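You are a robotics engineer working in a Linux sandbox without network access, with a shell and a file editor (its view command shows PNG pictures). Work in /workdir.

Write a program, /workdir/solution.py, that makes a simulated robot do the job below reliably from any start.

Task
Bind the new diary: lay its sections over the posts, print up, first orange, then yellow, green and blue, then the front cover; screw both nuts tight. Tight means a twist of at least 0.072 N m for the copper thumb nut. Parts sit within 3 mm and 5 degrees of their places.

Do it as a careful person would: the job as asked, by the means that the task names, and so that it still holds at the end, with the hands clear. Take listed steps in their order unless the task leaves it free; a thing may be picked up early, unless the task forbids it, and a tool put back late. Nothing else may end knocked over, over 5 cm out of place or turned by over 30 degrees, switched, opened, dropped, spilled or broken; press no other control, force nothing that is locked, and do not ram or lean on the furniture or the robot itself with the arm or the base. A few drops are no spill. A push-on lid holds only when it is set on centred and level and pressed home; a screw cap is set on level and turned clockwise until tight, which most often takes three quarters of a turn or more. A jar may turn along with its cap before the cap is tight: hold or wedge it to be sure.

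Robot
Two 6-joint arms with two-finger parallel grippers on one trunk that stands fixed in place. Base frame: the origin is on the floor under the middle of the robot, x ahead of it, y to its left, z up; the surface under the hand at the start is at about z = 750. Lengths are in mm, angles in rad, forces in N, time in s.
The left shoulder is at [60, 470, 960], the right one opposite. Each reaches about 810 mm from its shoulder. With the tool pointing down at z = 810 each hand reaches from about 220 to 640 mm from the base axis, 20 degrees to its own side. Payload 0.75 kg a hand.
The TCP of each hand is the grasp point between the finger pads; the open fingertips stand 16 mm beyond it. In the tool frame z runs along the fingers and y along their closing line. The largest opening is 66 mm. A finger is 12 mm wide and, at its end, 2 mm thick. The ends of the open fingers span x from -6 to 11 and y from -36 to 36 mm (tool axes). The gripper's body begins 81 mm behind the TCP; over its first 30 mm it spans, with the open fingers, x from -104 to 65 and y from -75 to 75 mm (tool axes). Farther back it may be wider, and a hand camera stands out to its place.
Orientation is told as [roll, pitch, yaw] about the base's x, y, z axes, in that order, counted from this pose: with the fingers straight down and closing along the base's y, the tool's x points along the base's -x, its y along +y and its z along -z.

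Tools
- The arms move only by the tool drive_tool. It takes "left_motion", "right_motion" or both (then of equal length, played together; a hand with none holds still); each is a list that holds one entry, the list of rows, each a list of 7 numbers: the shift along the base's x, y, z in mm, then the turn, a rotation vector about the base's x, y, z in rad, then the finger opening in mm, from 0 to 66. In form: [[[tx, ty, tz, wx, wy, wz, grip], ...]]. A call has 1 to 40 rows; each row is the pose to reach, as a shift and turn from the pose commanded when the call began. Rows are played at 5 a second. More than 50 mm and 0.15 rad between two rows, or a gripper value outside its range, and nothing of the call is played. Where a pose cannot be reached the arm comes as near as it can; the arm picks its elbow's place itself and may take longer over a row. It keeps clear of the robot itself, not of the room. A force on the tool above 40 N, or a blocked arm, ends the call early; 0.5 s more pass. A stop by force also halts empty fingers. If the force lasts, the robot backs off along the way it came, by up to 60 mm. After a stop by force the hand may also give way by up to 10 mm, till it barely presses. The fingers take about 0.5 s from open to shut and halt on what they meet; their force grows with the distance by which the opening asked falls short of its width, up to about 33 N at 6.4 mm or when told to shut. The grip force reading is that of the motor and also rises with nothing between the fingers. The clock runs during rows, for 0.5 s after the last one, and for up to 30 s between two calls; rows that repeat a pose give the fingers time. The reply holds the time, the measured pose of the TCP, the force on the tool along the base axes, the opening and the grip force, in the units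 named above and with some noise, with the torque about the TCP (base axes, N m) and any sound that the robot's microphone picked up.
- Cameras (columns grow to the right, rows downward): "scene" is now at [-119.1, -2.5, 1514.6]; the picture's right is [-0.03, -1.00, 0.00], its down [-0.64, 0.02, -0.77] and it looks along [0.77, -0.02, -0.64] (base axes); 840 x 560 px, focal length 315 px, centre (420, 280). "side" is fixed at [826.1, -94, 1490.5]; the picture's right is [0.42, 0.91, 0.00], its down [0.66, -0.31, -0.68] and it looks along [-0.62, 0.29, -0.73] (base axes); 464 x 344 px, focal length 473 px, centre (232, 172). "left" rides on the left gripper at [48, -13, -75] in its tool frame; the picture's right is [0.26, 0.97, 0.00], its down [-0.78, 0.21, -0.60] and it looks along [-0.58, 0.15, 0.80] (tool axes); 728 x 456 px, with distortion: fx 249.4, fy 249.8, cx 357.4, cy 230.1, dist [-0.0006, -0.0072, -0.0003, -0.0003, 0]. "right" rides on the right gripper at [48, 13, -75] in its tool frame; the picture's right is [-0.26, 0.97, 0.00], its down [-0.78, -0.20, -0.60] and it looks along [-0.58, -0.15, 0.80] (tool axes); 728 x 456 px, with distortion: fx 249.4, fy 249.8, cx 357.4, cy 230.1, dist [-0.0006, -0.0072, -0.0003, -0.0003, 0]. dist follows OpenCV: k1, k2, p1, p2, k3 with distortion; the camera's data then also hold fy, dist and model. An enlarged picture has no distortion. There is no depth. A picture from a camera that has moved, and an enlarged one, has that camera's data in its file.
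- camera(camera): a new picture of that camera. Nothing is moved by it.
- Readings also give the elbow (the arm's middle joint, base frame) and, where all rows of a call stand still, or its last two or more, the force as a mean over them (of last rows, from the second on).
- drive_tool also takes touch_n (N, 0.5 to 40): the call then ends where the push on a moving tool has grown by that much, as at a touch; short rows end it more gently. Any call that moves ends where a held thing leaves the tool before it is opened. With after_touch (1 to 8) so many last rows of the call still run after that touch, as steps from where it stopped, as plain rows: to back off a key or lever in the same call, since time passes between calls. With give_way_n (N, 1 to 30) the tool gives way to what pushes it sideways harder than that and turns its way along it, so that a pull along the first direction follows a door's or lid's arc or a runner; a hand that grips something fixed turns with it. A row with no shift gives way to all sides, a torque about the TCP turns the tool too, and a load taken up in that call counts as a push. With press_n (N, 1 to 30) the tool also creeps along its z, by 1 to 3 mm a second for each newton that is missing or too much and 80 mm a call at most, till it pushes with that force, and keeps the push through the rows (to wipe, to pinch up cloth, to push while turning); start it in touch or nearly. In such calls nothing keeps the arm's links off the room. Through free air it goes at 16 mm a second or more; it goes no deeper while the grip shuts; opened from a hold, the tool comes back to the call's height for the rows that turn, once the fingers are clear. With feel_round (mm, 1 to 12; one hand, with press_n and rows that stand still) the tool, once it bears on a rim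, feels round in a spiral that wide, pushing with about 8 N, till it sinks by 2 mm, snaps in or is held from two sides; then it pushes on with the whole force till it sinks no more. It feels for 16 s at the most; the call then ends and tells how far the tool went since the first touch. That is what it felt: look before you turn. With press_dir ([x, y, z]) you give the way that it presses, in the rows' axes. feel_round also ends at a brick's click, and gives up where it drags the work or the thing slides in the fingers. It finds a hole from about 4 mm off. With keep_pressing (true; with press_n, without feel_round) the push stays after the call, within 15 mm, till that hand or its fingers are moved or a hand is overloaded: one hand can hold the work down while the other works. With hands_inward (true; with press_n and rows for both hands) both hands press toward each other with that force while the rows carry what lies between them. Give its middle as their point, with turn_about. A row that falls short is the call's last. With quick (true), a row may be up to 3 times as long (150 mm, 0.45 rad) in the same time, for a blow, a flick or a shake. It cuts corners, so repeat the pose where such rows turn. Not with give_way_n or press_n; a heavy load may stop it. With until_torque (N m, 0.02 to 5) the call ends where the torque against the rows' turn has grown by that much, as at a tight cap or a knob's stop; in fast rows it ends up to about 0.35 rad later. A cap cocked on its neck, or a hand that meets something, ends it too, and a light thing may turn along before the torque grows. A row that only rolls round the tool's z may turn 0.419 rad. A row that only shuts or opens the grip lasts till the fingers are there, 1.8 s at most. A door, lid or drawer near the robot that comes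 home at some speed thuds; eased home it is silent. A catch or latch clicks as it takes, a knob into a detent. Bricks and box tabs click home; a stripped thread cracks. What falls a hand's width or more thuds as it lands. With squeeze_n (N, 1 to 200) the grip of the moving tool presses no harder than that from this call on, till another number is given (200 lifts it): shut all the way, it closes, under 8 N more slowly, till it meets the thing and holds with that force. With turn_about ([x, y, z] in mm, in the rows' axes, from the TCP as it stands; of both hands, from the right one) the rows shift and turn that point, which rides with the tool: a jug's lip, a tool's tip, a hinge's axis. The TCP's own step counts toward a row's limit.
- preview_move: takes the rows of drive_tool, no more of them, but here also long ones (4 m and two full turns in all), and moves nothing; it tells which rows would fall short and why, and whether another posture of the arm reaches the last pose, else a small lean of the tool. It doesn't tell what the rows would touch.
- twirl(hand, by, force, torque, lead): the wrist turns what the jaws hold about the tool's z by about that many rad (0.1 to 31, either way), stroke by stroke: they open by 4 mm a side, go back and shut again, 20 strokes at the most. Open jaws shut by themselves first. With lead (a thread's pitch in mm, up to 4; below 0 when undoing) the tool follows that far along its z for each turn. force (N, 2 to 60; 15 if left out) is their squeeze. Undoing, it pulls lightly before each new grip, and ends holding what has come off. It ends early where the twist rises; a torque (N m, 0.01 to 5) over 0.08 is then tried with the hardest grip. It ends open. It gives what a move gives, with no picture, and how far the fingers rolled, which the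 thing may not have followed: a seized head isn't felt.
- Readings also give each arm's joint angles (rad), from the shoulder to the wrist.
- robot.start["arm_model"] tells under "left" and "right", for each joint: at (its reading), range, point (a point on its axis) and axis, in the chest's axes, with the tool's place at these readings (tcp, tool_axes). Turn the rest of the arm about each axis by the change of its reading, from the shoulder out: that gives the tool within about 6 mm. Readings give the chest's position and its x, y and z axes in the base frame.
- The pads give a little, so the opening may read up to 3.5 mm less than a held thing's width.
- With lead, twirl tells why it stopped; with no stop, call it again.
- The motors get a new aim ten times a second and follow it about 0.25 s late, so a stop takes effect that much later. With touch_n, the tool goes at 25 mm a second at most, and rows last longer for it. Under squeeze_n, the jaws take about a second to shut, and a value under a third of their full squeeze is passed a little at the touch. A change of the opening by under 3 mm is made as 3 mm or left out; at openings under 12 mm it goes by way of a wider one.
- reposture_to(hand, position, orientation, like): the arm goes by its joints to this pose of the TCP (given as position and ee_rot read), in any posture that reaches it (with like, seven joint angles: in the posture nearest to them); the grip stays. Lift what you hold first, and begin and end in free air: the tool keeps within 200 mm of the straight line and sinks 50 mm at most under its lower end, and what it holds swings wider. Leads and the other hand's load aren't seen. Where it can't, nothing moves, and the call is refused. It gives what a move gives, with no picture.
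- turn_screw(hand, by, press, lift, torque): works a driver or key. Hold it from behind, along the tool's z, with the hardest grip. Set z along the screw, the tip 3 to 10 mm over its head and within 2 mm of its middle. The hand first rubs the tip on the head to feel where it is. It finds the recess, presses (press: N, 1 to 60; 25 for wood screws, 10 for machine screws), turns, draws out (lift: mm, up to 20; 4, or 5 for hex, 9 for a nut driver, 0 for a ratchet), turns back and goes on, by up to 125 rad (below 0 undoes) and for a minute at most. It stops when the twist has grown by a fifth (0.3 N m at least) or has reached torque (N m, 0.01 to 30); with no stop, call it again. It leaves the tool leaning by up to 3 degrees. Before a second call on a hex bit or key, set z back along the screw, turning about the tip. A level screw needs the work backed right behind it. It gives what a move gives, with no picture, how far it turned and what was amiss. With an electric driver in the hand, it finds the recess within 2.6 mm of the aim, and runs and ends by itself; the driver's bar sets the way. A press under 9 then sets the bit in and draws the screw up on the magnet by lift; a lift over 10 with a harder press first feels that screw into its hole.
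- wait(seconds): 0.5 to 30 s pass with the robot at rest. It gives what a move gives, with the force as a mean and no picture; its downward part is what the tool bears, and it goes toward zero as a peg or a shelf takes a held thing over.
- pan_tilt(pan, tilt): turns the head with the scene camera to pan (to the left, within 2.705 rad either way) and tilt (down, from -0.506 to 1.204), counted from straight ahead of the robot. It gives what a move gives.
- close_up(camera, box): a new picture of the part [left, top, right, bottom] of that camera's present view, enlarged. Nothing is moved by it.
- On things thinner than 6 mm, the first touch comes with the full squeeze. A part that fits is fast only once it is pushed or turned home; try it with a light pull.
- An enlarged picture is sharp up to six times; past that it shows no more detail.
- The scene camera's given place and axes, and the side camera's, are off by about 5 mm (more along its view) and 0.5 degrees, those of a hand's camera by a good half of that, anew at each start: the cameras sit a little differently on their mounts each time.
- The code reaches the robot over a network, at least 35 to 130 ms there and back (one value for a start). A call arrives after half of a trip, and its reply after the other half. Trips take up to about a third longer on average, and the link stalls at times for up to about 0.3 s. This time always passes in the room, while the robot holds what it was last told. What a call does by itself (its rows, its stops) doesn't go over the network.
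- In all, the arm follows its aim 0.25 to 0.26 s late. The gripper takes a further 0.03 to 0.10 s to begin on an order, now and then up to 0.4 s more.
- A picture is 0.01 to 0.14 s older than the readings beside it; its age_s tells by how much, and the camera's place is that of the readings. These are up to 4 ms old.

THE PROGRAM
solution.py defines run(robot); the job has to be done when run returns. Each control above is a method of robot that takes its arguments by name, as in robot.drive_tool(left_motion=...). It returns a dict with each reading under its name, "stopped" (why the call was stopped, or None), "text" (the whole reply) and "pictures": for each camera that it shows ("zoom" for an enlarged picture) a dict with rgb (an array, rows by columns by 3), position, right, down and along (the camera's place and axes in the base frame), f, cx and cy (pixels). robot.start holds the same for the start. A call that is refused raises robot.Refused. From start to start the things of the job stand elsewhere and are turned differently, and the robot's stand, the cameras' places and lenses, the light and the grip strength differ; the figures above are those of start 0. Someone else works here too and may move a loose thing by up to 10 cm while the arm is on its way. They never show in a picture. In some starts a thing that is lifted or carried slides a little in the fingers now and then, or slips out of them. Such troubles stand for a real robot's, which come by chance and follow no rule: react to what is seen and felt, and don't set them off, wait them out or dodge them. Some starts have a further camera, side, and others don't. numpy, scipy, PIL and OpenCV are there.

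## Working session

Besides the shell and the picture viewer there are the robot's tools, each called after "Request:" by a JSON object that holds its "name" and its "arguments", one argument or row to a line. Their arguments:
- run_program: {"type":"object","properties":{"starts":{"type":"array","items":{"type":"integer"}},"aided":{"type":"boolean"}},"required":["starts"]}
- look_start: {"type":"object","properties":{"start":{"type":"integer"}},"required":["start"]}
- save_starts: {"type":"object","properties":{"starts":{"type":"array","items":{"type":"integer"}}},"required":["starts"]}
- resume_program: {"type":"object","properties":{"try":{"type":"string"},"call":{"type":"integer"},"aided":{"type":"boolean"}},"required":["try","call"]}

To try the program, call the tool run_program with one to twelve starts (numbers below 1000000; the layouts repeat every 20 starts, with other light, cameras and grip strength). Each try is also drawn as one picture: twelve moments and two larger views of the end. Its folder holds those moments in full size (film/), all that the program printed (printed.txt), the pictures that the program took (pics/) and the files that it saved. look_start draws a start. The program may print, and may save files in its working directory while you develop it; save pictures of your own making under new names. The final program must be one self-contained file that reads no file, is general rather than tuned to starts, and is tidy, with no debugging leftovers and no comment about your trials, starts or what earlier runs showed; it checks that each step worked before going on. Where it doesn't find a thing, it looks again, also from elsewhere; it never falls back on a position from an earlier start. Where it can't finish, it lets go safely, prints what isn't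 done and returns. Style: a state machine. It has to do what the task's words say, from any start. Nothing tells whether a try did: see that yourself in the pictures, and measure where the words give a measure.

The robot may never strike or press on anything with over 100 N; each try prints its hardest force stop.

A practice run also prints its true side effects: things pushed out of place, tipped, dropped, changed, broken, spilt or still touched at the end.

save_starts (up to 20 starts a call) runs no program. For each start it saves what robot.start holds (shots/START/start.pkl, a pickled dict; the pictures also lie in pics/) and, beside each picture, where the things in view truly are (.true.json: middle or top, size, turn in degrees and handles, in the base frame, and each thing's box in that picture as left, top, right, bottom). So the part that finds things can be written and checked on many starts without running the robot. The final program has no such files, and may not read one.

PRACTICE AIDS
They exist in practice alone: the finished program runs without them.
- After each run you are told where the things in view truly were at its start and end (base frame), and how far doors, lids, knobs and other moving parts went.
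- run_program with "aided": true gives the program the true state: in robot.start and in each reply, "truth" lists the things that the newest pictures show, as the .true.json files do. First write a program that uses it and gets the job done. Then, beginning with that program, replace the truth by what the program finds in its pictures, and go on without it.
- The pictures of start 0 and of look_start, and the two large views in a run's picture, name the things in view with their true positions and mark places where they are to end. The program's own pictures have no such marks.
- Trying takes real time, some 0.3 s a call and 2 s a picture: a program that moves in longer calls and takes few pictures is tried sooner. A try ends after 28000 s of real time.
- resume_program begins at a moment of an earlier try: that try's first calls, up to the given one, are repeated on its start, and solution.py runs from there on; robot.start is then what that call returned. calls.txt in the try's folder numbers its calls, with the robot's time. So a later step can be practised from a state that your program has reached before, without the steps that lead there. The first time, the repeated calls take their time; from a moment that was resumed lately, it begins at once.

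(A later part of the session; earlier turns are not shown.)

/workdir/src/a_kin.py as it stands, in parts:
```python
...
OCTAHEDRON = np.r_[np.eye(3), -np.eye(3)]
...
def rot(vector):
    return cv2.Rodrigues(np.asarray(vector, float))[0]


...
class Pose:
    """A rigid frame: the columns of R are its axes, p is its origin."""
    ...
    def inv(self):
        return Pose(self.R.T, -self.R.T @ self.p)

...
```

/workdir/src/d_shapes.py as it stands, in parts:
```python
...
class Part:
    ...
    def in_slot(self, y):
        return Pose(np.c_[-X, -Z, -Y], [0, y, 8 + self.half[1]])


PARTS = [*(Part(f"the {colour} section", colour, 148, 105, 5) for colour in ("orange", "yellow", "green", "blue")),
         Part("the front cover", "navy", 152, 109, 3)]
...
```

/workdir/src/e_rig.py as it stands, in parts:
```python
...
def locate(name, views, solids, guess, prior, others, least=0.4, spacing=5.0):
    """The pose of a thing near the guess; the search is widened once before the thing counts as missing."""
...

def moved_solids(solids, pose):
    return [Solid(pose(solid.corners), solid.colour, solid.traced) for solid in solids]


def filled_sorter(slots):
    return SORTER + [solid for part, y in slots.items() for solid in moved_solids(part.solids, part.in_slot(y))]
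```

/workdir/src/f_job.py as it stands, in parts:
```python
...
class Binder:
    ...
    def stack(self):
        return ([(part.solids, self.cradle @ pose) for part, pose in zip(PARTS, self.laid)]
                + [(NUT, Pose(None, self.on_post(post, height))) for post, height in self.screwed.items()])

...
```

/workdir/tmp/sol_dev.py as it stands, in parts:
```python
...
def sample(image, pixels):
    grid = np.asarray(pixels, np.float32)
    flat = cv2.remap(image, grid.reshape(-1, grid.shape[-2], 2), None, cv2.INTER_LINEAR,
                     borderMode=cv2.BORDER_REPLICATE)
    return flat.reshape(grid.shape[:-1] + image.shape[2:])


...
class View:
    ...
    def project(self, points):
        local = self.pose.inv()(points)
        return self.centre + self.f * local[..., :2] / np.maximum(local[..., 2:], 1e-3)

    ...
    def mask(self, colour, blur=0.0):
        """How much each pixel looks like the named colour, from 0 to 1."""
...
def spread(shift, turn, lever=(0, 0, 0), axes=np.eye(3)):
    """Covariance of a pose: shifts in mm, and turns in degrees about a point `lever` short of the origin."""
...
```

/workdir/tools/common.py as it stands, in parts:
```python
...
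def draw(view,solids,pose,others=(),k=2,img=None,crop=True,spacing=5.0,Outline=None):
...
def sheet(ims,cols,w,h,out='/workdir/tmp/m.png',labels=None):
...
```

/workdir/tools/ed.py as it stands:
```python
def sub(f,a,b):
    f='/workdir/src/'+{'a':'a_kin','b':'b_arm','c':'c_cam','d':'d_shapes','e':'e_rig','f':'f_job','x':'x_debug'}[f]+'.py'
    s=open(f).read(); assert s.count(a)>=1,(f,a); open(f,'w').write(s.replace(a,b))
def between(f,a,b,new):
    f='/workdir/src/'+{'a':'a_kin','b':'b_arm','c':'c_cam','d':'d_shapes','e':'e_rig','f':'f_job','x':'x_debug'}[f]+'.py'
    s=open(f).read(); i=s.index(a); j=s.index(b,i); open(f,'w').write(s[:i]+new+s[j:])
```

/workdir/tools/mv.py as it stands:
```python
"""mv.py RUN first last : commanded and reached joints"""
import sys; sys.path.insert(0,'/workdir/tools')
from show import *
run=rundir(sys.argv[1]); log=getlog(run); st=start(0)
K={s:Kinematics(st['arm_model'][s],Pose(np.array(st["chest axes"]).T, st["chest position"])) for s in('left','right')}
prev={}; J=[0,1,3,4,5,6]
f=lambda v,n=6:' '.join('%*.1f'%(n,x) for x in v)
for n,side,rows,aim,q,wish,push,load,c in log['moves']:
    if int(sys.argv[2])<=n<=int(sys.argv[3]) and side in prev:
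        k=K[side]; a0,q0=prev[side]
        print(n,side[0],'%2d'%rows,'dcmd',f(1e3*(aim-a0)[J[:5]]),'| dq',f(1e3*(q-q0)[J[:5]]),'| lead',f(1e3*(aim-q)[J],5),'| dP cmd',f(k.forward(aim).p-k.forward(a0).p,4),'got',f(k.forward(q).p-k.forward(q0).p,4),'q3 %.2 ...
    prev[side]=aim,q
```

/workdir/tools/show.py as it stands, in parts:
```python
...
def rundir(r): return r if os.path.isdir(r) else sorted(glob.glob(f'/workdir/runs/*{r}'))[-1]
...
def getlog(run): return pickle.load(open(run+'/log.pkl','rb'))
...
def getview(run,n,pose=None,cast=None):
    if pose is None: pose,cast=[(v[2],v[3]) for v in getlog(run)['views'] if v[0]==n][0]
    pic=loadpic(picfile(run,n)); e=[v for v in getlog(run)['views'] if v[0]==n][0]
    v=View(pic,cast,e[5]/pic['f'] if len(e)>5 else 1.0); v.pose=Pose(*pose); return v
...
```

Request:
{"name": "run_program", "arguments": {
  "starts": [301,302,304,305,308,310,311,313,316,319],
  "aided": true
}}

```text
start 301: the program ran to its end; ended at 322 s after 150 calls; force stops 0; side effects: bind orange is still touched; bind green is still touched; picture: runs/046_start301/film.png
truly, at the start (base frame, mm): orange diary section middle [455.0, -28.0, 810.0], turned -90.0 degrees; yellow diary section middle [455.0, 86.0, 810.0], turned -90.0 degrees; green diary section middle [455.0, -66.0, 810.0], turned -90.0 degrees; blue diary section middle [455.0, 48.0, 810.0], turned -90.0 degrees; front cover middle [455.0, 10.0, 812.0], turned 90.0 degrees; copper thumb nut middle [524.0, -146.0, 755.0], turned -35.0 degrees; copper thumb nut middle [470.0, -110.0, 755.0], turned 60.0 degrees; back cover middle [455.0, -247.0, 816.0], turned -90.0 degrees; binding cradle middle [455.0, -246.0, 776.0], turned -90.0 degrees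; letter sorter middle [455.0, 10.0, 770.0], turned -90.0 degrees; red travel brush middle [427.0, 298.0, 811.0], turned -90.0 degrees; blue travel brush middle [483.0, 298.0, 811.0], turned -90.0 degrees; january card middle [624.0, -305.0, 750.0], turned -98.0 degrees; swatch card middle [632.0, -175.0, 750.0], turned -79.0 degrees; brush holder middle [455.0, 298.0, 753.0], turned -90.0 degrees; rubber stamp middle [660.0, -60.0, 781.0], turned -59.0 degrees
truly, at the end (base frame, mm): orange diary section middle [4.0, 210.0, 835.0], turned 90.0 degrees; yellow diary section middle [3.0, 205.0, 840.0], turned 90.0 degrees; green diary section middle [31.0, 91.0, 835.0], turned -90.0 degrees; blue diary section middle [436.0, 49.0, 810.0], turned 140.0 degrees; front cover middle [455.0, 11.0, 812.0], turned 136.0 degrees; copper thumb nut middle [524.0, -146.0, 755.0], turned -35.0 degrees; copper thumb nut middle [470.0, -110.0, 755.0], turned 60.0 degrees; red travel brush middle [427.0, 298.0, 811.0], turned -90.0 degrees; mixing dish middle [435.0, 403.0, 748.0], turned -90.0 degrees; blue travel brush middle [483.0, 298.0, 811.0], turned -90.0 degrees; back cover middle [455.0, -247.0, 816.0], turned -90.0 degrees; brush holder middle [455.0, 298.0, 753.0], turned -90.0 degrees; binding cradle middle [455.0, -246.0, 776.0], turned -90.0 degrees; steel water pot middle [570.0, 363.0, 757.0], turned -90.0 degrees; water pot lid middle [570.0, 288.0, 745.0], turned -90.0 degrees; pencil middle [605.0, -520.0, 754.0], turned -87.0 degrees
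truly, parts that move: ink pad lid turns from 0 (shut) to 175 (open) degrees: -0 at the start, -0 to -0 on the way, -0 at the end; paint tin lid turns from 0 (shut) to 115 (open) degrees: -0 at the start, -0 to -0 on the way, -0 at the end

start 302: the program ran to its end; ended at 138 s after 55 calls; force stops 0; side effects: none; picture: runs/046_start302/film.png
truly, at the start (base frame, mm): orange diary section middle [391.0, 43.0, 810.0], turned -88.0 degrees; yellow diary section middle [388.0, 157.0, 810.0], turned -88.0 degrees; green diary section middle [392.0, 5.0, 810.0], turned -88.0 degrees; blue diary section middle [389.0, 119.0, 810.0], turned -88.0 degrees; front cover middle [390.0, 81.0, 812.0], turned 92.0 degrees; copper thumb nut middle [371.0, -92.0, 755.0], turned 29.0 degrees; copper thumb nut middle [328.0, -67.0, 755.0], turned -160.0 degrees; back cover middle [405.0, -197.0, 816.0], turned -90.0 degrees; binding cradle middle [405.0, -196.0, 776.0], turned -90.0 degrees; letter sorter middle [390.0, 81.0, 770.0], turned -88.0 degrees; red travel brush middle [377.0, 348.0, 811.0], turned -90.0 degrees; january card middle [574.0, -255.0, 750.0], turned -98.0 degrees; blue travel brush middle [433.0, 348.0, 811.0], turned -90.0 degrees; swatch card middle [582.0, -125.0, 750.0], turned -79.0 degrees; brush holder middle [405.0, 348.0, 753.0], turned -90.0 degrees; ink pad lid middle [584.0, 100.0, 765.0], turned to -0.0 degrees (shut 0.0, open 175.0)
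truly, at the end (base frame, mm): orange diary section middle [379.0, 43.0, 810.0], turned -89.0 degrees; yellow diary section middle [388.0, 157.0, 810.0], turned 175.0 degrees; green diary section middle [392.0, 5.0, 810.0], turned 175.0 degrees; blue diary section middle [389.0, 119.0, 810.0], turned 175.0 degrees; front cover middle [390.0, 81.0, 812.0], turned 176.0 degrees; copper thumb nut middle [371.0, -92.0, 755.0], turned 29.0 degrees; copper thumb nut middle [328.0, -67.0, 755.0], turned -160.0 degrees; letter sorter middle [390.0, 81.0, 770.0], turned -88.0 degrees; binding cradle middle [405.0, -196.0, 776.0], turned -90.0 degrees; back cover middle [405.0, -197.0, 816.0], turned -90.0 degrees; ink pad lid middle [584.0, 100.0, 765.0], turned to -0.0 degrees (shut 0.0, open 175.0); ink pad middle [585.0, 100.0, 756.0], turned -90.0 degrees; rubber stamp middle [610.0, -10.0, 781.0], turned -59.0 degrees; red travel brush middle [377.0, 348.0, 811.0], turned -90.0 degrees; blue travel brush middle [433.0, 348.0, 811.0], turned -90.0 degrees; swatch card middle [582.0, -125.0, 750.0], turned -79.0 degrees
truly, parts that move: ink pad lid turns from 0 (shut) to 175 (open) degrees: -0 at the start, -0 to -0 on the way, -0 at the end; paint tin lid turns from 0 (shut) to 115 (open) degrees: -0 at the start, -0 to -0 on the way, -0 at the end

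start 304: the program ran to its end; ended at 272 s after 115 calls; force stops 0; side effects: bind orange is still touched; bind yellow is still touched; bind green was dropped, not set down; bind yellow was dropped, not set down; picture: runs/046_start304/film.png
truly, at the start (base frame, mm): orange diary section middle [386.0, 109.0, 810.0], turned -87.0 degrees; yellow diary section middle [379.0, 223.0, 810.0], turned -87.0 degrees; green diary section middle [388.0, 71.0, 810.0], turned -87.0 degrees; blue diary section middle [381.0, 185.0, 810.0], turned -87.0 degrees; front cover middle [383.0, 147.0, 812.0], turned 93.0 degrees; copper thumb nut middle [423.0, 17.0, 755.0], turned 22.0 degrees; copper thumb nut middle [474.0, 22.0, 755.0], turned -98.0 degrees; back cover middle [405.0, -97.0, 816.0], turned -90.0 degrees; binding cradle middle [405.0, -96.0, 776.0], turned -90.0 degrees; red travel brush middle [377.0, 448.0, 811.0], turned -90.0 degrees; letter sorter middle [383.0, 147.0, 770.0], turned -87.0 degrees; blue travel brush middle [433.0, 448.0, 811.0], turned -90.0 degrees; swatch card middle [582.0, -25.0, 750.0], turned -79.0 degrees; january card middle [574.0, -155.0, 750.0], turned -98.0 degrees; brush holder middle [405.0, 448.0, 753.0], turned -90.0 degrees; ink pad lid middle [584.0, 200.0, 765.0], turned to -0.0 degrees (shut 0.0, open 175.0)
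truly, at the end (base frame, mm): orange diary section middle [-25.0, 149.0, 885.0], turned -134.0 degrees; yellow diary section middle [260.0, 169.0, 802.0], turned -23.0 degrees; green diary section middle [284.0, 156.0, 805.0], turned -43.0 degrees; blue diary section middle [381.0, 186.0, 811.0], turned 93.0 degrees; front cover middle [383.0, 147.0, 812.0], turned 136.0 degrees; copper thumb nut middle [423.0, 17.0, 755.0], turned 22.0 degrees; copper thumb nut middle [474.0, 22.0, 755.0], turned -98.0 degrees; letter sorter middle [383.0, 147.0, 770.0], turned -87.0 degrees; red travel brush middle [377.0, 448.0, 811.0], turned -90.0 degrees; binding cradle middle [405.0, -96.0, 776.0], turned -90.0 degrees; back cover middle [405.0, -97.0, 816.0], turned -90.0 degrees; blue travel brush middle [433.0, 448.0, 811.0], turned -90.0 degrees; brush holder middle [405.0, 448.0, 753.0], turned -90.0 degrees; ink pad lid middle [584.0, 200.0, 765.0], turned to -0.0 degrees (shut 0.0, open 175.0); ink pad middle [585.0, 200.0, 756.0], turned -90.0 degrees; rubber stamp middle [610.0, 90.0, 781.0], turned -59.0 degrees
truly, parts that move: ink pad lid turns from 0 (shut) to 175 (open) degrees: -0 at the start, -0 to -0 on the way, -0 at the end; paint tin lid turns from 0 (shut) to 115 (open) degrees: -0 at the start, -0 to -0 on the way, -0 at the end

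start 305: the program ran to its end; ended at 304 s after 142 calls; force stops 0; side effects: bind yellow on the floor; bind orange is still touched; bind green is still touched; bind blue is still touched; bind blue was dropped, not set down; bind yellow was dropped, not set down; picture: runs/046_start305/film.png
truly, at the start (base frame, mm): orange diary section middle [455.0, 172.0, 810.0], turned -90.0 degrees; yellow diary section middle [455.0, 286.0, 810.0], turned -90.0 degrees; green diary section middle [455.0, 134.0, 810.0], turned -90.0 degrees; blue diary section middle [455.0, 248.0, 810.0], turned -90.0 degrees; front cover middle [455.0, 210.0, 812.0], turned 90.0 degrees; copper thumb nut middle [348.0, 286.0, 755.0], turned 15.0 degrees; copper thumb nut middle [570.0, 218.0, 755.0], turned 26.0 degrees; back cover middle [455.0, -47.0, 816.0], turned -90.0 degrees; binding cradle middle [455.0, -46.0, 776.0], turned -90.0 degrees; january card middle [624.0, -105.0, 750.0], turned -98.0 degrees; letter sorter middle [455.0, 210.0, 770.0], turned -90.0 degrees; swatch card middle [632.0, 25.0, 750.0], turned -79.0 degrees; red travel brush middle [427.0, 498.0, 811.0], turned -90.0 degrees; blue travel brush middle [483.0, 498.0, 811.0], turned -90.0 degrees; pencil middle [605.0, -320.0, 754.0], turned -87.0 degrees; rubber stamp middle [660.0, 140.0, 781.0], turned -59.0 degrees
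truly, at the end (base frame, mm): orange diary section middle [-13.0, 216.0, 835.0], turned 89.0 degrees; yellow diary section middle [393.0, 199.0, 2.0], turned -100.0 degrees; green diary section middle [-9.0, 151.0, 885.0], turned 127.0 degrees; blue diary section middle [262.0, 153.0, 798.0], turned -1.0 degrees; front cover middle [460.0, 153.0, 791.0], turned -90.0 degrees; copper thumb nut middle [348.0, 286.0, 755.0], turned 15.0 degrees; copper thumb nut middle [570.0, 218.0, 755.0], turned 26.0 degrees; letter sorter middle [455.0, 210.0, 770.0], turned -90.0 degrees; back cover middle [455.0, -47.0, 816.0], turned -90.0 degrees; binding cradle middle [455.0, -46.0, 776.0], turned -90.0 degrees; rubber stamp middle [660.0, 140.0, 781.0], turned -59.0 degrees; ink pad lid middle [634.0, 250.0, 765.0], turned to -0.0 degrees (shut 0.0, open 175.0); ink pad middle [635.0, 250.0, 756.0], turned -90.0 degrees; swatch card middle [632.0, 25.0, 750.0], turned -79.0 degrees; red travel brush middle [427.0, 498.0, 811.0], turned -90.0 degrees; paper ball middle [765.0, 169.0, 767.0], turned -90.0 degrees
truly, parts that move: ink pad lid turns from 0 (shut) to 175 (open) degrees: -0 at the start, -0 to -0 on the way, -0 at the end; paint tin lid turns from 0 (shut) to 115 (open) degrees: -0 at the start, -0 to -0 on the way, -0 at the end

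start 308: the program ran to its end; ended at 204 s after 92 calls; force stops 0; side effects: bind orange is still touched; picture: runs/046_start308/film.png
truly, at the start (base frame, mm): orange diary section middle [378.0, 185.0, 810.0], turned -96.0 degrees; yellow diary section middle [389.0, 298.0, 810.0], turned -96.0 degrees; green diary section middle [374.0, 147.0, 810.0], turned -96.0 degrees; blue diary section middle [385.0, 261.0, 810.0], turned -96.0 degrees; front cover middle [382.0, 223.0, 812.0], turned 84.0 degrees; copper thumb nut middle [408.0, 93.0, 755.0], turned -39.0 degrees; copper thumb nut middle [468.0, 67.0, 755.0], turned 26.0 degrees; back cover middle [355.0, -47.0, 816.0], turned -90.0 degrees; binding cradle middle [355.0, -46.0, 776.0], turned -90.0 degrees; blue travel brush middle [383.0, 498.0, 811.0], turned -90.0 degrees; red travel brush middle [327.0, 498.0, 811.0], turned -90.0 degrees; january card middle [524.0, -105.0, 750.0], turned -98.0 degrees; brush holder middle [355.0, 498.0, 753.0], turned -90.0 degrees; water pot lid middle [470.0, 488.0, 745.0], turned -90.0 degrees; swatch card middle [532.0, 25.0, 750.0], turned -79.0 degrees; steel water pot middle [470.0, 563.0, 757.0], turned -90.0 degrees
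truly, at the end (base frame, mm): orange diary section middle [115.0, 149.0, 907.0], turned 0.0 degrees; yellow diary section middle [372.0, 278.0, 835.0], turned -96.0 degrees; green diary section middle [374.0, 147.0, 810.0], turned 149.0 degrees; blue diary section middle [385.0, 259.0, 811.0], turned -96.0 degrees; front cover middle [382.0, 223.0, 812.0], turned 149.0 degrees; copper thumb nut middle [408.0, 93.0, 755.0], turned -39.0 degrees; copper thumb nut middle [468.0, 67.0, 755.0], turned 26.0 degrees; letter sorter middle [382.0, 223.0, 770.0], turned -96.0 degrees; ink pad lid middle [534.0, 250.0, 765.0], turned to -0.0 degrees (shut 0.0, open 175.0); ink pad middle [535.0, 250.0, 756.0], turned -90.0 degrees; blue travel brush middle [383.0, 498.0, 811.0], turned -90.0 degrees; red travel brush middle [327.0, 498.0, 811.0], turned -90.0 degrees; rubber stamp middle [560.0, 140.0, 781.0], turned -59.0 degrees; brush holder middle [355.0, 498.0, 753.0], turned -90.0 degrees; water pot lid middle [470.0, 488.0, 745.0], turned -90.0 degrees; pencil middle [505.0, -320.0, 754.0], turned -87.0 degrees
truly, parts that move: ink pad lid turns from 0 (shut) to 175 (open) degrees: -0 at the start, -0 to -0 on the way, -0 at the end; paint tin lid turns from 0 (shut) to 115 (open) degrees: -0 at the start, -0 to -0 on the way, -0 at the end

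start 310: the program ran to its end; ended at 270 s after 121 calls; force stops 0; side effects: bind orange is still touched; bind yellow is still touched; bind green is still touched; picture: runs/046_start310/film.png
truly, at the start (base frame, mm): orange diary section middle [324.0, 89.0, 810.0], turned -88.0 degrees; yellow diary section middle [319.0, 203.0, 810.0], turned -88.0 degrees; green diary section middle [325.0, 51.0, 810.0], turned -88.0 degrees; blue diary section middle [320.0, 165.0, 810.0], turned -88.0 degrees; front cover middle [322.0, 127.0, 812.0], turned 92.0 degrees; copper thumb nut middle [461.0, -18.0, 755.0], turned 153.0 degrees; copper thumb nut middle [276.0, -29.0, 755.0], turned 149.0 degrees; back cover middle [355.0, -147.0, 816.0], turned -90.0 degrees; binding cradle middle [355.0, -146.0, 776.0], turned -90.0 degrees; letter sorter middle [322.0, 127.0, 770.0], turned -88.0 degrees; ink pad lid middle [534.0, 150.0, 765.0], turned to -0.0 degrees (shut 0.0, open 175.0); swatch card middle [532.0, -75.0, 750.0], turned -79.0 degrees; ink pad middle [535.0, 150.0, 756.0], turned -90.0 degrees; january card middle [524.0, -205.0, 750.0], turned -98.0 degrees; red travel brush middle [327.0, 398.0, 811.0], turned -90.0 degrees; blue travel brush middle [383.0, 398.0, 811.0], turned -90.0 degrees
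truly, at the end (base frame, mm): orange diary section middle [94.0, 56.0, 835.0], turned -4.0 degrees; yellow diary section middle [3.0, 206.0, 835.0], turned 91.0 degrees; green diary section middle [-8.0, 141.0, 885.0], turned -73.0 degrees; blue diary section middle [251.0, 299.0, 742.0], turned -88.0 degrees; front cover middle [325.0, 70.0, 791.0], turned -88.0 degrees; copper thumb nut middle [461.0, -18.0, 755.0], turned 153.0 degrees; copper thumb nut middle [276.0, -29.0, 755.0], turned 149.0 degrees; letter sorter middle [322.0, 127.0, 770.0], turned -88.0 degrees; back cover middle [355.0, -147.0, 816.0], turned -90.0 degrees; binding cradle middle [355.0, -146.0, 776.0], turned -90.0 degrees; ink pad lid middle [534.0, 150.0, 765.0], turned to -0.0 degrees (shut 0.0, open 175.0); rubber stamp middle [560.0, 40.0, 781.0], turned -59.0 degrees; ink pad middle [535.0, 150.0, 756.0], turned -90.0 degrees; swatch card middle [532.0, -75.0, 750.0], turned -79.0 degrees; pencil middle [505.0, -420.0, 754.0], turned -87.0 degrees; red travel brush middle [327.0, 398.0, 811.0], turned -90.0 degrees
truly, parts that move: ink pad lid turns from 0 (shut) to 175 (open) degrees: -0 at the start, -0 to -0 on the way, -0 at the end; paint tin lid turns from 0 (shut) to 115 (open) degrees: -0 at the start, -0 to -0 on the way, -0 at the end

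start 311: the program ran to its end; ended at 249 s after 111 calls; force stops 0; side effects: bind orange is still touched; picture: runs/046_start311/film.png
truly, at the start (base frame, mm): orange diary section middle [312.0, 67.0, 810.0], turned -92.0 degrees; yellow diary section middle [316.0, 181.0, 810.0], turned -92.0 degrees; green diary section middle [311.0, 29.0, 810.0], turned -92.0 degrees; blue diary section middle [315.0, 143.0, 810.0], turned -92.0 degrees; front cover middle [314.0, 105.0, 812.0], turned 88.0 degrees; copper thumb nut middle [321.0, -34.0, 755.0], turned -41.0 degrees; copper thumb nut middle [250.0, -42.0, 755.0], turned 155.0 degrees; back cover middle [305.0, -147.0, 816.0], turned -90.0 degrees; letter sorter middle [314.0, 105.0, 770.0], turned -92.0 degrees; binding cradle middle [305.0, -146.0, 776.0], turned -90.0 degrees; ink pad lid middle [484.0, 150.0, 765.0], turned to -0.0 degrees (shut 0.0, open 175.0); ink pad middle [485.0, 150.0, 756.0], turned -90.0 degrees; rubber stamp middle [510.0, 40.0, 781.0], turned -59.0 degrees; red travel brush middle [277.0, 398.0, 811.0], turned -90.0 degrees; blue travel brush middle [333.0, 398.0, 811.0], turned -90.0 degrees; swatch card middle [482.0, -75.0, 750.0], turned -79.0 degrees
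truly, at the end (base frame, mm): orange diary section middle [3.0, 150.0, 885.0], turned 88.0 degrees; yellow diary section middle [314.0, 182.0, 810.0], turned 88.0 degrees; green diary section middle [311.0, 29.0, 810.0], turned 95.0 degrees; blue diary section middle [315.0, 144.0, 810.0], turned 96.0 degrees; front cover middle [314.0, 105.0, 812.0], turned 95.0 degrees; copper thumb nut middle [321.0, -34.0, 755.0], turned -41.0 degrees; copper thumb nut middle [250.0, -42.0, 755.0], turned 155.0 degrees; red travel brush middle [277.0, 398.0, 811.0], turned -90.0 degrees; blue travel brush middle [333.0, 398.0, 811.0], turned -90.0 degrees; brush holder middle [305.0, 398.0, 753.0], turned -90.0 degrees; mixing dish middle [285.0, 503.0, 748.0], turned -90.0 degrees; steel water pot middle [420.0, 463.0, 757.0], turned -90.0 degrees; water pot lid middle [420.0, 388.0, 745.0], turned -90.0 degrees; pencil middle [455.0, -420.0, 754.0], turned -87.0 degrees; steel water pot middle [495.0, 463.0, 757.0], turned -90.0 degrees; water pot lid middle [495.0, 388.0, 745.0], turned -90.0 degrees
truly, parts that move: ink pad lid turns from 0 (shut) to 175 (open) degrees: -0 at the start, -0 to -0 on the way, -0 at the end; paint tin lid turns from 0 (shut) to 115 (open) degrees: -0 at the start, -0 to -0 on the way, -0 at the end

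start 313: the program ran to its end; ended at 269 s after 121 calls; force stops 0; side effects: none; picture: runs/046_start313/film.png
truly, at the start (base frame, mm): orange diary section middle [383.0, 14.0, 810.0], turned -89.0 degrees; yellow diary section middle [382.0, 128.0, 810.0], turned -89.0 degrees; green diary section middle [383.0, -24.0, 810.0], turned -89.0 degrees; blue diary section middle [382.0, 90.0, 810.0], turned -89.0 degrees; front cover middle [383.0, 52.0, 812.0], turned 91.0 degrees; copper thumb nut middle [352.0, -91.0, 755.0], turned 148.0 degrees; copper thumb nut middle [263.0, 81.0, 755.0], turned 116.0 degrees; letter sorter middle [383.0, 52.0, 770.0], turned -89.0 degrees; red travel brush middle [327.0, 348.0, 811.0], turned -90.0 degrees; blue travel brush middle [383.0, 348.0, 811.0], turned -90.0 degrees; back cover middle [355.0, -197.0, 816.0], turned -90.0 degrees; binding cradle middle [355.0, -196.0, 776.0], turned -90.0 degrees; ink pad lid middle [534.0, 100.0, 765.0], turned to -0.0 degrees (shut 0.0, open 175.0); brush holder middle [355.0, 348.0, 753.0], turned -90.0 degrees; ink pad middle [535.0, 100.0, 756.0], turned -90.0 degrees; water pot lid middle [470.0, 338.0, 745.0], turned -90.0 degrees
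truly, at the end (base frame, mm): orange diary section middle [380.0, 13.0, 810.0], turned 173.0 degrees; yellow diary section middle [382.0, 128.0, 810.0], turned 177.0 degrees; green diary section middle [383.0, -24.0, 810.0], turned 178.0 degrees; blue diary section middle [382.0, 90.0, 810.0], turned 177.0 degrees; front cover middle [383.0, 52.0, 812.0], turned 177.0 degrees; copper thumb nut middle [352.0, -91.0, 755.0], turned 148.0 degrees; copper thumb nut middle [263.0, 81.0, 755.0], turned 116.0 degrees; red travel brush middle [327.0, 348.0, 811.0], turned -90.0 degrees; blue travel brush middle [383.0, 348.0, 811.0], turned -90.0 degrees; mixing dish middle [335.0, 453.0, 748.0], turned -90.0 degrees; brush holder middle [355.0, 348.0, 753.0], turned -90.0 degrees; steel water pot middle [470.0, 413.0, 757.0], turned -90.0 degrees; back cover middle [355.0, -197.0, 816.0], turned -90.0 degrees; water pot lid middle [470.0, 338.0, 745.0], turned -90.0 degrees; pencil middle [505.0, -470.0, 754.0], turned -87.0 degrees; binding cradle middle [355.0, -196.0, 776.0], turned -90.0 degrees
truly, parts that move: ink pad lid turns from 0 (shut) to 175 (open) degrees: -0 at the start, -0 to -0 on the way, -0 at the end; paint tin lid turns from 0 (shut) to 115 (open) degrees: -0 at the start, -0 to -0 on the way, -0 at the end

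start 316: the program ran to its end; ended at 240 s after 109 calls; force stops 0; side effects: bind orange is still touched; picture: runs/046_start316/film.png
truly, at the start (base frame, mm): orange diary section middle [475.0, 74.0, 810.0], turned -84.0 degrees; yellow diary section middle [462.0, 188.0, 810.0], turned -84.0 degrees; green diary section middle [479.0, 37.0, 810.0], turned -84.0 degrees; blue diary section middle [466.0, 150.0, 810.0], turned -84.0 degrees; front cover middle [470.0, 112.0, 812.0], turned 96.0 degrees; copper thumb nut middle [364.0, 131.0, 755.0], turned -9.0 degrees; copper thumb nut middle [501.0, -46.0, 755.0], turned -24.0 degrees; back cover middle [455.0, -147.0, 816.0], turned -90.0 degrees; binding cradle middle [455.0, -146.0, 776.0], turned -90.0 degrees; mixing dish middle [435.0, 503.0, 748.0], turned -90.0 degrees; wooden palette middle [590.0, 673.0, 751.0], turned -90.0 degrees; letter sorter middle [470.0, 112.0, 770.0], turned -84.0 degrees; red travel brush middle [427.0, 398.0, 811.0], turned -90.0 degrees; january card middle [624.0, -205.0, 750.0], turned -98.0 degrees; swatch card middle [632.0, -75.0, 750.0], turned -79.0 degrees; blue travel brush middle [483.0, 398.0, 811.0], turned -90.0 degrees
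truly, at the end (base frame, mm): orange diary section middle [7.0, 210.0, 835.0], turned 90.0 degrees; yellow diary section middle [4.0, 206.0, 840.0], turned 91.0 degrees; green diary section middle [-18.0, 212.0, 845.0], turned 71.0 degrees; blue diary section middle [466.0, 150.0, 810.0], turned 96.0 degrees; front cover middle [470.0, 112.0, 812.0], turned 96.0 degrees; copper thumb nut middle [364.0, 131.0, 755.0], turned -9.0 degrees; copper thumb nut middle [501.0, -46.0, 755.0], turned -24.0 degrees; letter sorter middle [470.0, 112.0, 770.0], turned -84.0 degrees; ink pad lid middle [634.0, 150.0, 765.0], turned to -0.0 degrees (shut 0.0, open 175.0); ink pad middle [635.0, 150.0, 756.0], turned -90.0 degrees; red travel brush middle [427.0, 398.0, 811.0], turned -90.0 degrees; blue travel brush middle [483.0, 398.0, 811.0], turned -90.0 degrees; rubber stamp middle [660.0, 40.0, 781.0], turned -59.0 degrees; brush holder middle [455.0, 398.0, 753.0], turned -90.0 degrees; back cover middle [455.0, -147.0, 816.0], turned -90.0 degrees; binding cradle middle [455.0, -146.0, 776.0], turned -90.0 degrees
truly, parts that move: ink pad lid turns from 0 (shut) to 175 (open) degrees: -0 at the start, -0 to -0 on the way, -0 at the end; paint tin lid turns from 0 (shut) to 115 (open) degrees: -0 at the start, -0 to -0 on the way, -0 at the end

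start 319: the program ran to its end; ended at 221 s after 93 calls; force stops 0; side effects: bind orange is still touched; bind yellow is still touched; picture: runs/046_start319/film.png
truly, at the start (base frame, mm): orange diary section middle [346.0, 17.0, 810.0], turned -85.0 degrees; yellow diary section middle [337.0, 130.0, 810.0], turned -85.0 degrees; green diary section middle [349.0, -21.0, 810.0], turned -85.0 degrees; blue diary section middle [340.0, 92.0, 810.0], turned -85.0 degrees; front cover middle [343.0, 54.0, 812.0], turned 95.0 degrees; copper thumb nut middle [283.0, 183.0, 755.0], turned -25.0 degrees; copper thumb nut middle [396.0, 178.0, 755.0], turned -180.0 degrees; back cover middle [355.0, -147.0, 816.0], turned -90.0 degrees; binding cradle middle [355.0, -146.0, 776.0], turned -90.0 degrees; letter sorter middle [343.0, 54.0, 770.0], turned -85.0 degrees; red travel brush middle [327.0, 398.0, 811.0], turned -90.0 degrees; swatch card middle [532.0, -75.0, 750.0], turned -79.0 degrees; ink pad lid middle [534.0, 150.0, 765.0], turned to -0.0 degrees (shut 0.0, open 175.0); blue travel brush middle [383.0, 398.0, 811.0], turned -90.0 degrees; january card middle [524.0, -205.0, 750.0], turned -98.0 degrees; ink pad middle [535.0, 150.0, 756.0], turned -90.0 degrees
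truly, at the end (base frame, mm): orange diary section middle [-8.0, 213.0, 835.0], turned 90.0 degrees; yellow diary section middle [-11.0, 152.0, 885.0], turned -97.0 degrees; green diary section middle [348.0, -49.0, 800.0], turned -91.0 degrees; blue diary section middle [340.0, 92.0, 810.0], turned 13.0 degrees; front cover middle [343.0, 55.0, 812.0], turned 13.0 degrees; copper thumb nut middle [283.0, 183.0, 755.0], turned -25.0 degrees; copper thumb nut middle [396.0, 178.0, 755.0], turned -180.0 degrees; back cover middle [355.0, -147.0, 816.0], turned -90.0 degrees; letter sorter middle [343.0, 55.0, 770.0], turned -85.0 degrees; binding cradle middle [355.0, -146.0, 776.0], turned -90.0 degrees; swatch card middle [532.0, -75.0, 750.0], turned -79.0 degrees; rubber stamp middle [560.0, 40.0, 781.0], turned -59.0 degrees; ink pad lid middle [534.0, 150.0, 765.0], turned to -0.0 degrees (shut 0.0, open 175.0); ink pad middle [535.0, 150.0, 756.0], turned -90.0 degrees; pencil middle [505.0, -420.0, 754.0], turned -87.0 degrees; january card middle [524.0, -205.0, 750.0], turned -98.0 degrees
truly, parts that move: ink pad lid turns from 0 (shut) to 175 (open) degrees: -0 at the start, -0 to -0 on the way, -0 at the end; paint tin lid turns from 0 (shut) to 115 (open) degrees: -0 at the start, -0 to -0 on the way, -0 at the end
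```

```bash
cd /workdir; for r in runs/046_*; do echo "# $r"; grep "^DROP\|^LANDED\|^TROUBLE\|CRASH" $r/printed.txt | grep -v "TROUBLE dropped" | cut -c1-110 | tr '\n' '|'; echo; done; python3 - <<'E'
import sys; sys.path.insert(0,'/workdir/tools')
from show import *
import re
ims=[];lab=[]
for run in sorted(glob.glob('/workdir/runs/046_*')):
    ls=[l for l in open(run+'/printed.txt') if l.startswith('LANDED')]
    if not ls: continue
    n=int(ls[-1].split()[1]); ims.append(getview(run,n).rgb); lab.append(run[-3:]+' %d'%n)
sheet(ims,4,380,254,labels=lab)
E
```

```text
# runs/046_start301
DROP the blue section h 116|LANDED 95 the blue section [ 1.  1. -1.] 90.0 90 [758.0, 863.0]|DROP the blue section h 90|LANDED 112 the blue section [-9.  1. -1.] 123.0 90 [758.0, 863.0]|DROP the blue section h 78|LANDED 128 the blue section [-15.   1.  -1.] 135.0 90 [758.0, 863.0]|DROP the blue section h 92|LANDED 150 the blue section [-18.   2.  -1.] 140.0 90 [758.0, 863.0]|
# runs/046_start302
CRASH ", line 1799, in g|
# runs/046_start304
CRASH st recent call last):|
# runs/046_start305
DROP the front cover h 77|LANDED 108 the front cover [ 0.  2. -1.] -89.0 90 [758.0, 867.0]|DROP the front cover h 107|LANDED 124 the front cover [5. 1. 0.] -90.0 92 [758.0, 867.0]|DROP the front cover h 71|LANDED 140 the front cover [  5. -56. -21.] -90.0 180 [790.0, 793.0]|
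# runs/046_start308
DROP the yellow section h 72|LANDED 65 the yellow section [ 2. -2. -1.] 84.0 90 [758.0, 863.0]|DROP the yellow section h 117|LANDED 90 the yellow section [-13. -24.  24.] -96.0 116 [786.0, 883.0]|
# runs/046_start310
DROP the front cover h 96|LANDED 104 the front cover [ 2. -3. -1.] -86.0 90 [758.0, 867.0]|DROP the front cover h 113|LANDED 119 the front cover [  2. -60. -22.] -88.0 180 [790.0, 793.0]|
# runs/046_start311
DROP the yellow section h 99|LANDED 63 the yellow section [ 2. -2. -2.] 88.0 90 [758.0, 863.0]|DROP the yellow section h 82|LANDED 79 the yellow section [ 2. -3. -3.] 88.0 90 [758.0, 863.0]|DROP the yellow section h 80|LANDED 94 the yellow section [ 2. -2. -2.] -92.0 90 [758.0, 863.0]|DROP the yellow section h 85|LANDED 111 the yellow section [ 1. -1. -4.] 88.0 90 [758.0, 863.0]|
# runs/046_start313
DROP the orange section h 95|LANDED 62 the orange section [-0.  1. -2.] 91.0 90 [758.0, 863.0]|DROP the orange section h 116|LANDED 84 the orange section [-2.  1. -1.] 91.0 90 [758.0, 863.0]|DROP the orange section h 116|LANDED 101 the orange section [-6.  1. -1.] 93.0 90 [758.0, 863.0]|DROP the orange section h 112|LANDED 121 the orange section [-3. -0. -1.] 173.0 90 [758.0, 863.0]|
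# runs/046_start316
DROP the blue section h 79|LANDED 107 the blue section [ 2. -4. -2.] 96.0 90 [758.0, 863.0]|
# runs/046_start319
DROP the green section h 113|LANDED 76 the green section [ 1.  0. -2.] -56.0 90 [758.0, 863.0]|DROP the green section h 95|LANDED 91 the green section [ -2. -28. -12.] -91.0 170 [788.0, 812.0]|
```

View /workdir/tmp/m.png

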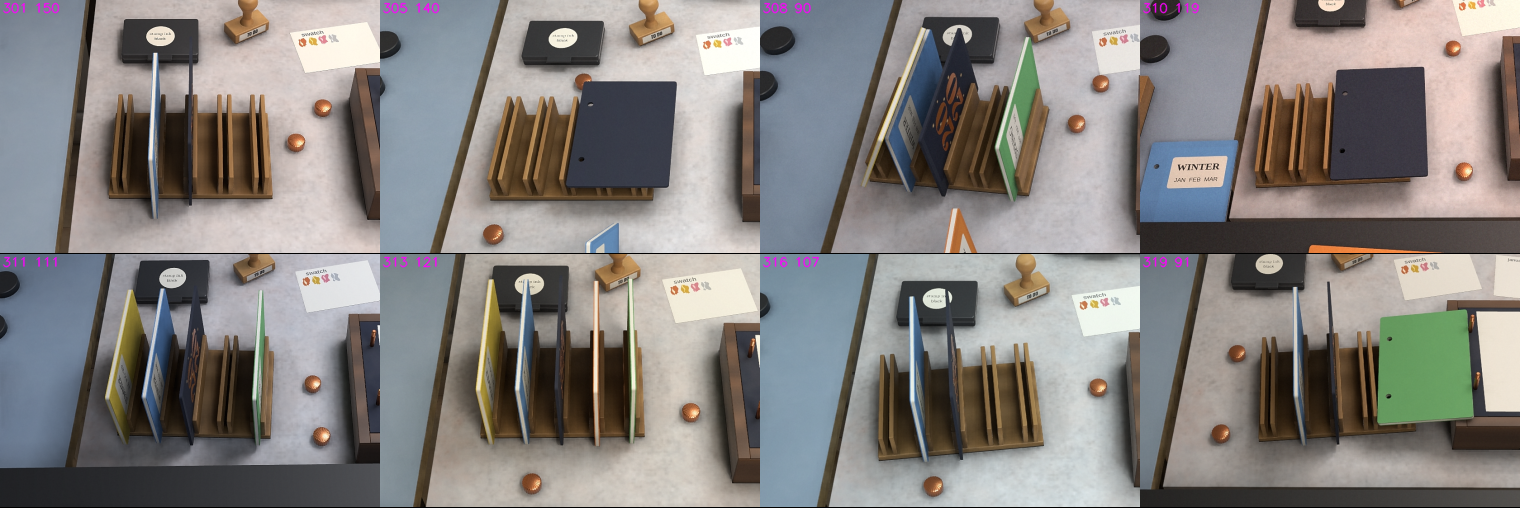

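```bash
cd /workdir && for s in 302 304; do grep -v '^ *$' runs/046_start$s/printed.txt | tail -32 | cut -c1-190; done; python3 tools/mv.py 046_start302 45 56
```

```text
   fit16 __init__ [40] q0.96 n553 d [ 0.6  9.8 -0.5] [ 1.8  0.4 -3.3]
   fit17 __init__ [42] q0.97 n418 d [ 6.5  5.9 -0.7] [ 0.6  0.8 -3.7]
   fit18 __init__ [44] q0.99 n445 d [ 4.5 10.4  1.7] [ 1.4  0.3 -3.7]
   [45] adjust [ 404.89 -198.19  803.18] [0.3 1.8 2.1 2.4 2.6 3.4 1.3 2.2 1.2 0.5 0.9 0.9 0.8 1.  1.6 0.6 0.6] [[0.7, 0.7, 0.0, -0.1, -3.4, 1.7, 0.7], [0.7, 0.1, 0.0, -0.3, -1.2, 1.2, -2.1]]
== [45] fetch t=114
   fit19 find_sorter [46] q0.59 n200 d [3.  4.  0.1] [ 0.   0.  -2.3]
   fit20 find_sorter [46] q0.76 n242 d [9.  5.9 0.2] [ 0.   0.  -2.3]
   fit21 find_sorter [46] q0.76 n242 d [-25.7   6.   -0. ] [  0.    0.  -10.3]
   fit22 find_sorter [47] q0.86 n958 d [-1.  -0.   1.9] [ 0.1  0.2 -0. ]
   fit23 fetch [47] q0.84 n167 d [-0.9 -0.1 -0.1] [-0.1 -0.  -0. ]
   fit24 fetch [50] q0.57 n71 d [ 0.  -0.9 -0. ] [ 0.2  0.  -0. ]
   [51] settle left [0.01 0.69 0.25] calls 0 Fz 2.6
   [53] settle left [ 0.21 -0.72  0.07] calls 1 Fz 2.9
   [54] grasp left 4.0 32.8
   [55] drive_tool: ['stopped in row 9 (left hand): the held thing left the tool; the commanded pose is now the measured one'] stopped in row 9 (left hand): the held thing left the tool; the
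CRASH ", line 1799, in g
    return f(self)
  File "solution.py", line 1334, in fetch
    left.rise()
    ~~~~~~~~~^^
  File "solution.py", line 287, in rise
    self.move(self.raised(start, min(lack, 40)), speed=5)
    ~~~~~~~~~^^^^^^^^^^^^^^^^^^^^^^^^^^^^^^^^^^^^^^^^^^^^
  File "solution.py", line 277, in move
    self.follow(path[1:])
    ~~~~~~~~~~~^^^^^^^^^^
  File "solution.py", line 1740, in follow
    r=_follow(self,path,*a,**k)
  File "solution.py", line 251, in follow
    raise Trouble(f"the {self.side} arm was stopped: {reply['stopped']}")
<run_path>.Trouble: the left arm was stopped: stopped in row 9 (left hand): the held thing left the tool; the commanded pose is now the measured one
   memory 295 cpu 20 real 131
   fit44 find_sorter [108] q0.49 n82 d [-0.5  2.8  0.1] [-0.   0.  -0.1]
   fit45 find_sorter [108] q0.49 n81 d [-1.9  2.3  0. ] [-0.   0.  -0.8]
   fit46 find_sorter [108] q0.49 n81 d [-2.2  3.1  0. ] [-0.   0.  -0.8]
   fit47 find_sorter [108] q0.50 n82 d [-35.2   4.6  -0.1] [-0.   0.  -8.8]
   fit48 find_sorter [110] q0.55 n168 d [-1.2 -0.5  0.2] [-0.   0.  -0.1]
   fit49 find_sorter [110] q0.31 n90 d [12.3 -1.4  0. ] [-0.1 -0.  -0.8]
   fit50 find_sorter [110] q0.48 n136 d [-0.4  4.9  0.1] [-0.   0.   3.2]
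   fit51 find_sorter [110] q0.47 n133 d [-12.8  -3.    0.1] [-0.   0.  -0.8]
   fit52 find_sorter [112] q0.52 n299 d [0.9 0.4 0.2] [-0.   0.1  0.1]
   fit53 find_sorter [112] q0.52 n301 d [0.6 0.3 0.7] [0.  0.1 0.1]
   fit54 fetch [112] q0.64 n135 d [0.9 1.7 0. ] [-2.1 -0.   0.1]
   fit55 fetch [112] q0.65 n136 d [ 1.1  1.7 -0.1] [-2.1 -0.1  0.1]
   fit56 fetch [115] q0.06 n8 d [ 0.1 -1.1  0. ] [ 0.1  0.  -0.1]
   fit57 fetch [115] q0.07 n12 d [-0.1  0.8 -0. ] [ 0.1 -0.  -1.6]
CRASH st recent call last):
  File "solution.py", line 1811, in run
    try: _run(robot)
         ~~~~^^^^^^^
  File "solution.py", line 1842, in _run
    def _run(robot): experiment(Binder(robot))
                     ~~~~~~~~~~^^^^^^^^^^^^^^^
  File "solution.py", line 1821, in experiment
    job.fetch()
    ~~~~~~~~~^^
  File "solution.py", line 1799, in g
    return f(self)
  File "solution.py", line 1331, in fetch
    standing = locate(part.name, [view], part.solids, standing, sideways(standing), around + self.arm_bodies(), 0.3)
  File "solution.py", line 892, in locate
    raise Trouble(f"{name} is not where it was expected")
<run_path>.Trouble: the blue section is not where it was expected
   memory 317 cpu 43 real 277
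45 r 25 dcmd -378.7 -357.9 -116.1 -409.0  926.0 | dq -370.3 -365.2 -103.7 -405.8  925.4 | lead  -3.5 -12.3 -16.1  -3.5  -0.0  -7.7 | dP cmd -91.2 -192.4 92.1 got -93.6 -189.1 93.3 q3 2.13
48 l 23 dcmd 1248.6  898.1 -465.2 -932.5 -388.7 | dq 1241.8  893.5 -449.4 -923.9 -393.6 | lead   4.3  -7.3 -14.8  -9.6   4.0   4.9 | dP cmd 16.6 -401.3 -99.6 got 15.6 -395.4 -106.4 q3 1.68
49 l  5 dcmd   -0.3   91.4   53.9  -56.2  -69.8 | dq    1.1   89.3   44.6  -61.0  -72.6 | lead   2.8  -5.3  -5.5  -4.8   6.8   1.0 | dP cmd -0.5  4.2 -53.9 got -0.3  1.1 -49.7 q3 1.72
51 l  2 dcmd  -23.2   18.3  -22.1   -9.3  -13.0 | dq  -17.7   16.0   -8.2   -5.0  -11.5 | lead  -2.6  -3.0 -19.3  -9.1   5.3  -1.6 | dP cmd 11.3 -3.0 -2.2 got  7.7  0.4 -5.3 q3 1.72
52 l  5 dcmd  -61.2   61.3  -16.9  -48.8  -62.7 | dq  -57.9   63.4  -17.2  -52.3  -56.3 | lead  -6.0  -5.1 -19.1  -5.5  -1.1   5.0 | dP cmd 28.1  1.0 -22.7 got 26.9  1.3 -22.9 q3 1.70
53 l  1 dcmd   -1.0    2.6   -3.9   -0.0    0.0 | dq   -1.7    3.5   -5.9   -1.0   -2.7 | lead  -5.3  -6.0 -17.1  -4.5   1.6   4.5 | dP cmd  0.7 -0.7 -0.2 got  1.1 -1.6 -0.2 q3 1.69
54 l  3 dcmd    0.0   -0.0   -0.0    0.0   -0.0 | dq   -0.1    1.6   -2.7    1.4    2.0 | lead  -5.1  -7.6 -14.4  -5.9  -0.4   2.7 | dP cmd  0.0 -0.0  0.0 got  0.2 -0.2 -0.1 q3 1.69
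```

```bash
cd /workdir && PYTHONPATH=tools python3 - <<'E'
from ed import *
sub('e','def moved_solids(solids, pose):','''def hole_contrast(view, part, pose):
    """How much the places of both holes differ from the face round them."""
    upper = np.sign(pose.inv()(view.pose.p)[2]) * part.half[2]
    centres = np.c_[part.holes[:, :2], [upper] * 2]
    light = np.log(sample(view.light, view.project(pose(centres[:, None] + 6 * OCTAHEDRON * [1, 1, 0]))) + 0.004)
    return np.linalg.norm(light[:, 2] - np.median(light[:, [0, 1, 3, 4]], axis=1), axis=1).min()


def fallen_part(views, part, last, table, others):
    """The pose of a part that has toppled near its last pose: a random search for where it covers its colour."""
    random = np.random.default_rng(0)
    grid = np.stack(np.meshgrid(*[np.linspace(-1.125, 1.125, 10)] * 2, [0.0]), -1).reshape(-1, 3)
    inside = np.abs(grid).max(1) < 1
    weights = inside / inside.sum() - ~inside / (~inside).sum()
    reach = np.array([130, 130, 60, 1.9, 0.3, 0.5])
    poses = np.r_[last.p[:2], table + 60, 0, 0, 0] + reach * random.uniform(-1, 1, (20000, 6))
    for share in 0.15 * 0.8 ** np.arange(12):
        turns = (Rotation.from_rotvec(poses[:, 5:] * Z) * Rotation.from_matrix(last.R)
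                 * Rotation.from_euler("xz", poses[:, 3:5])).as_matrix()
        points = grid * part.half @ turns.transpose(0, 2, 1) + poses[:, None, :3]
        score = sum(sample(view.mask(part.colour, 4.0), view.project(points)) @ weights for view in views)
        guess, kept = Pose(turns[score.argmax()], poses[score.argmax(), :3]), poses[np.argsort(-score)[:60]]
        poses = np.vstack([kept, kept.repeat(50, axis=0) + share * reach * random.standard_normal((3000, 6))])
    pose = locate(part.name, views[-1:], part.solids, guess, spread(3, 3), others)
    other_way = pose @ Pose(rot(X * np.pi))
    return other_way if hole_contrast(views[-1], part, other_way) > hole_contrast(views[-1], part, pose) + 0.3 else pose


def moved_solids(solids, pose):''')
E
cat > tmp/t35.py <<'E'
import sys,re,time; sys.path.insert(0,'/workdir/tools')
from show import *
ims=[];lab=[];out=[]
for s in (305,308,310,316,319):
    run=rundir('046_start%d'%s); log=getlog(run)
    n=[int(l.split()[1]) for l in open(run+'/printed.txt') if l.startswith('LANDED')][-1]
    name,st,m=log['snaps'][max(log['snaps'])]; J=st[0]
    part=PARTS[len(J['laid'])]; sorter=Pose(*J['sorter'][1:]); slots={PARTS[k[1]]:y for k,y in J['slots'].items()}
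    views=[getview(run,n),getview(run,log['views'][-1][0])]
    others=[(filled_sorter({p:y for p,y in slots.items() if p is not part}),sorter)]
    t=time.time()
    try: pose=fallen_part(views,part,sorter@part.in_slot(slots[part]),750,others)
    except Trouble as e: print(s,e); continue
    T=log['views'][-1][4][part.name.split()[1]]
    print(s,'%.1fs'%(time.time()-t),pose.p.round(0),T['centre'],pose.R.T.round(2).tolist(),T['tilt'],'holes %.2f %.2f'%(hole_contrast(views[1],part,pose),hole_contrast(views[1],part,pose@Pose(rot(X*np.pi)))))
    out.append((s,pose.R,pose.p))
    for v in views: ims.append(draw(v,part.solids,pose,others,Outline=Outline,crop=False)); lab.append(str(s))
sheet(ims,4,380,254,labels=lab); pickle.dump(out,open('tmp/fallen.pkl','wb'))
E
timeout 300 python3 tmp/t35.py
```

```text
305 0.8s [460. 151. 792.] [460.0, 153.0, 791.0] [[-1.0, 0.0, 0.0], [0.0, 1.0, 0.0], [-0.0, 0.0, -1.0]] 180 holes 3.29 0.04
308 0.8s [371. 279. 836.] [372.0, 278.0, 835.0] [[-0.99, 0.1, 0.0], [0.04, 0.43, -0.9], [-0.09, -0.9, -0.43]] 116 holes 2.50 0.02
310 0.6s [324.  73. 792.] [325.0, 70.0, 791.0] [[-1.0, -0.04, -0.0], [-0.04, 1.0, 0.01], [0.0, 0.01, -1.0]] 180 holes 3.96 0.02
316 0.8s [468. 153. 807.] [466.0, 150.0, 810.0] [[-0.99, -0.11, 0.04], [-0.03, -0.01, -1.0], [0.11, -0.99, 0.01]] 90 holes 0.17 0.01
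319 0.7s [348. -49. 800.] [348.0, -49.0, 800.0] [[-1.0, 0.02, -0.0], [0.02, 0.98, -0.18], [-0.0, -0.18, -0.98]] 170 holes 6.06 0.01
```

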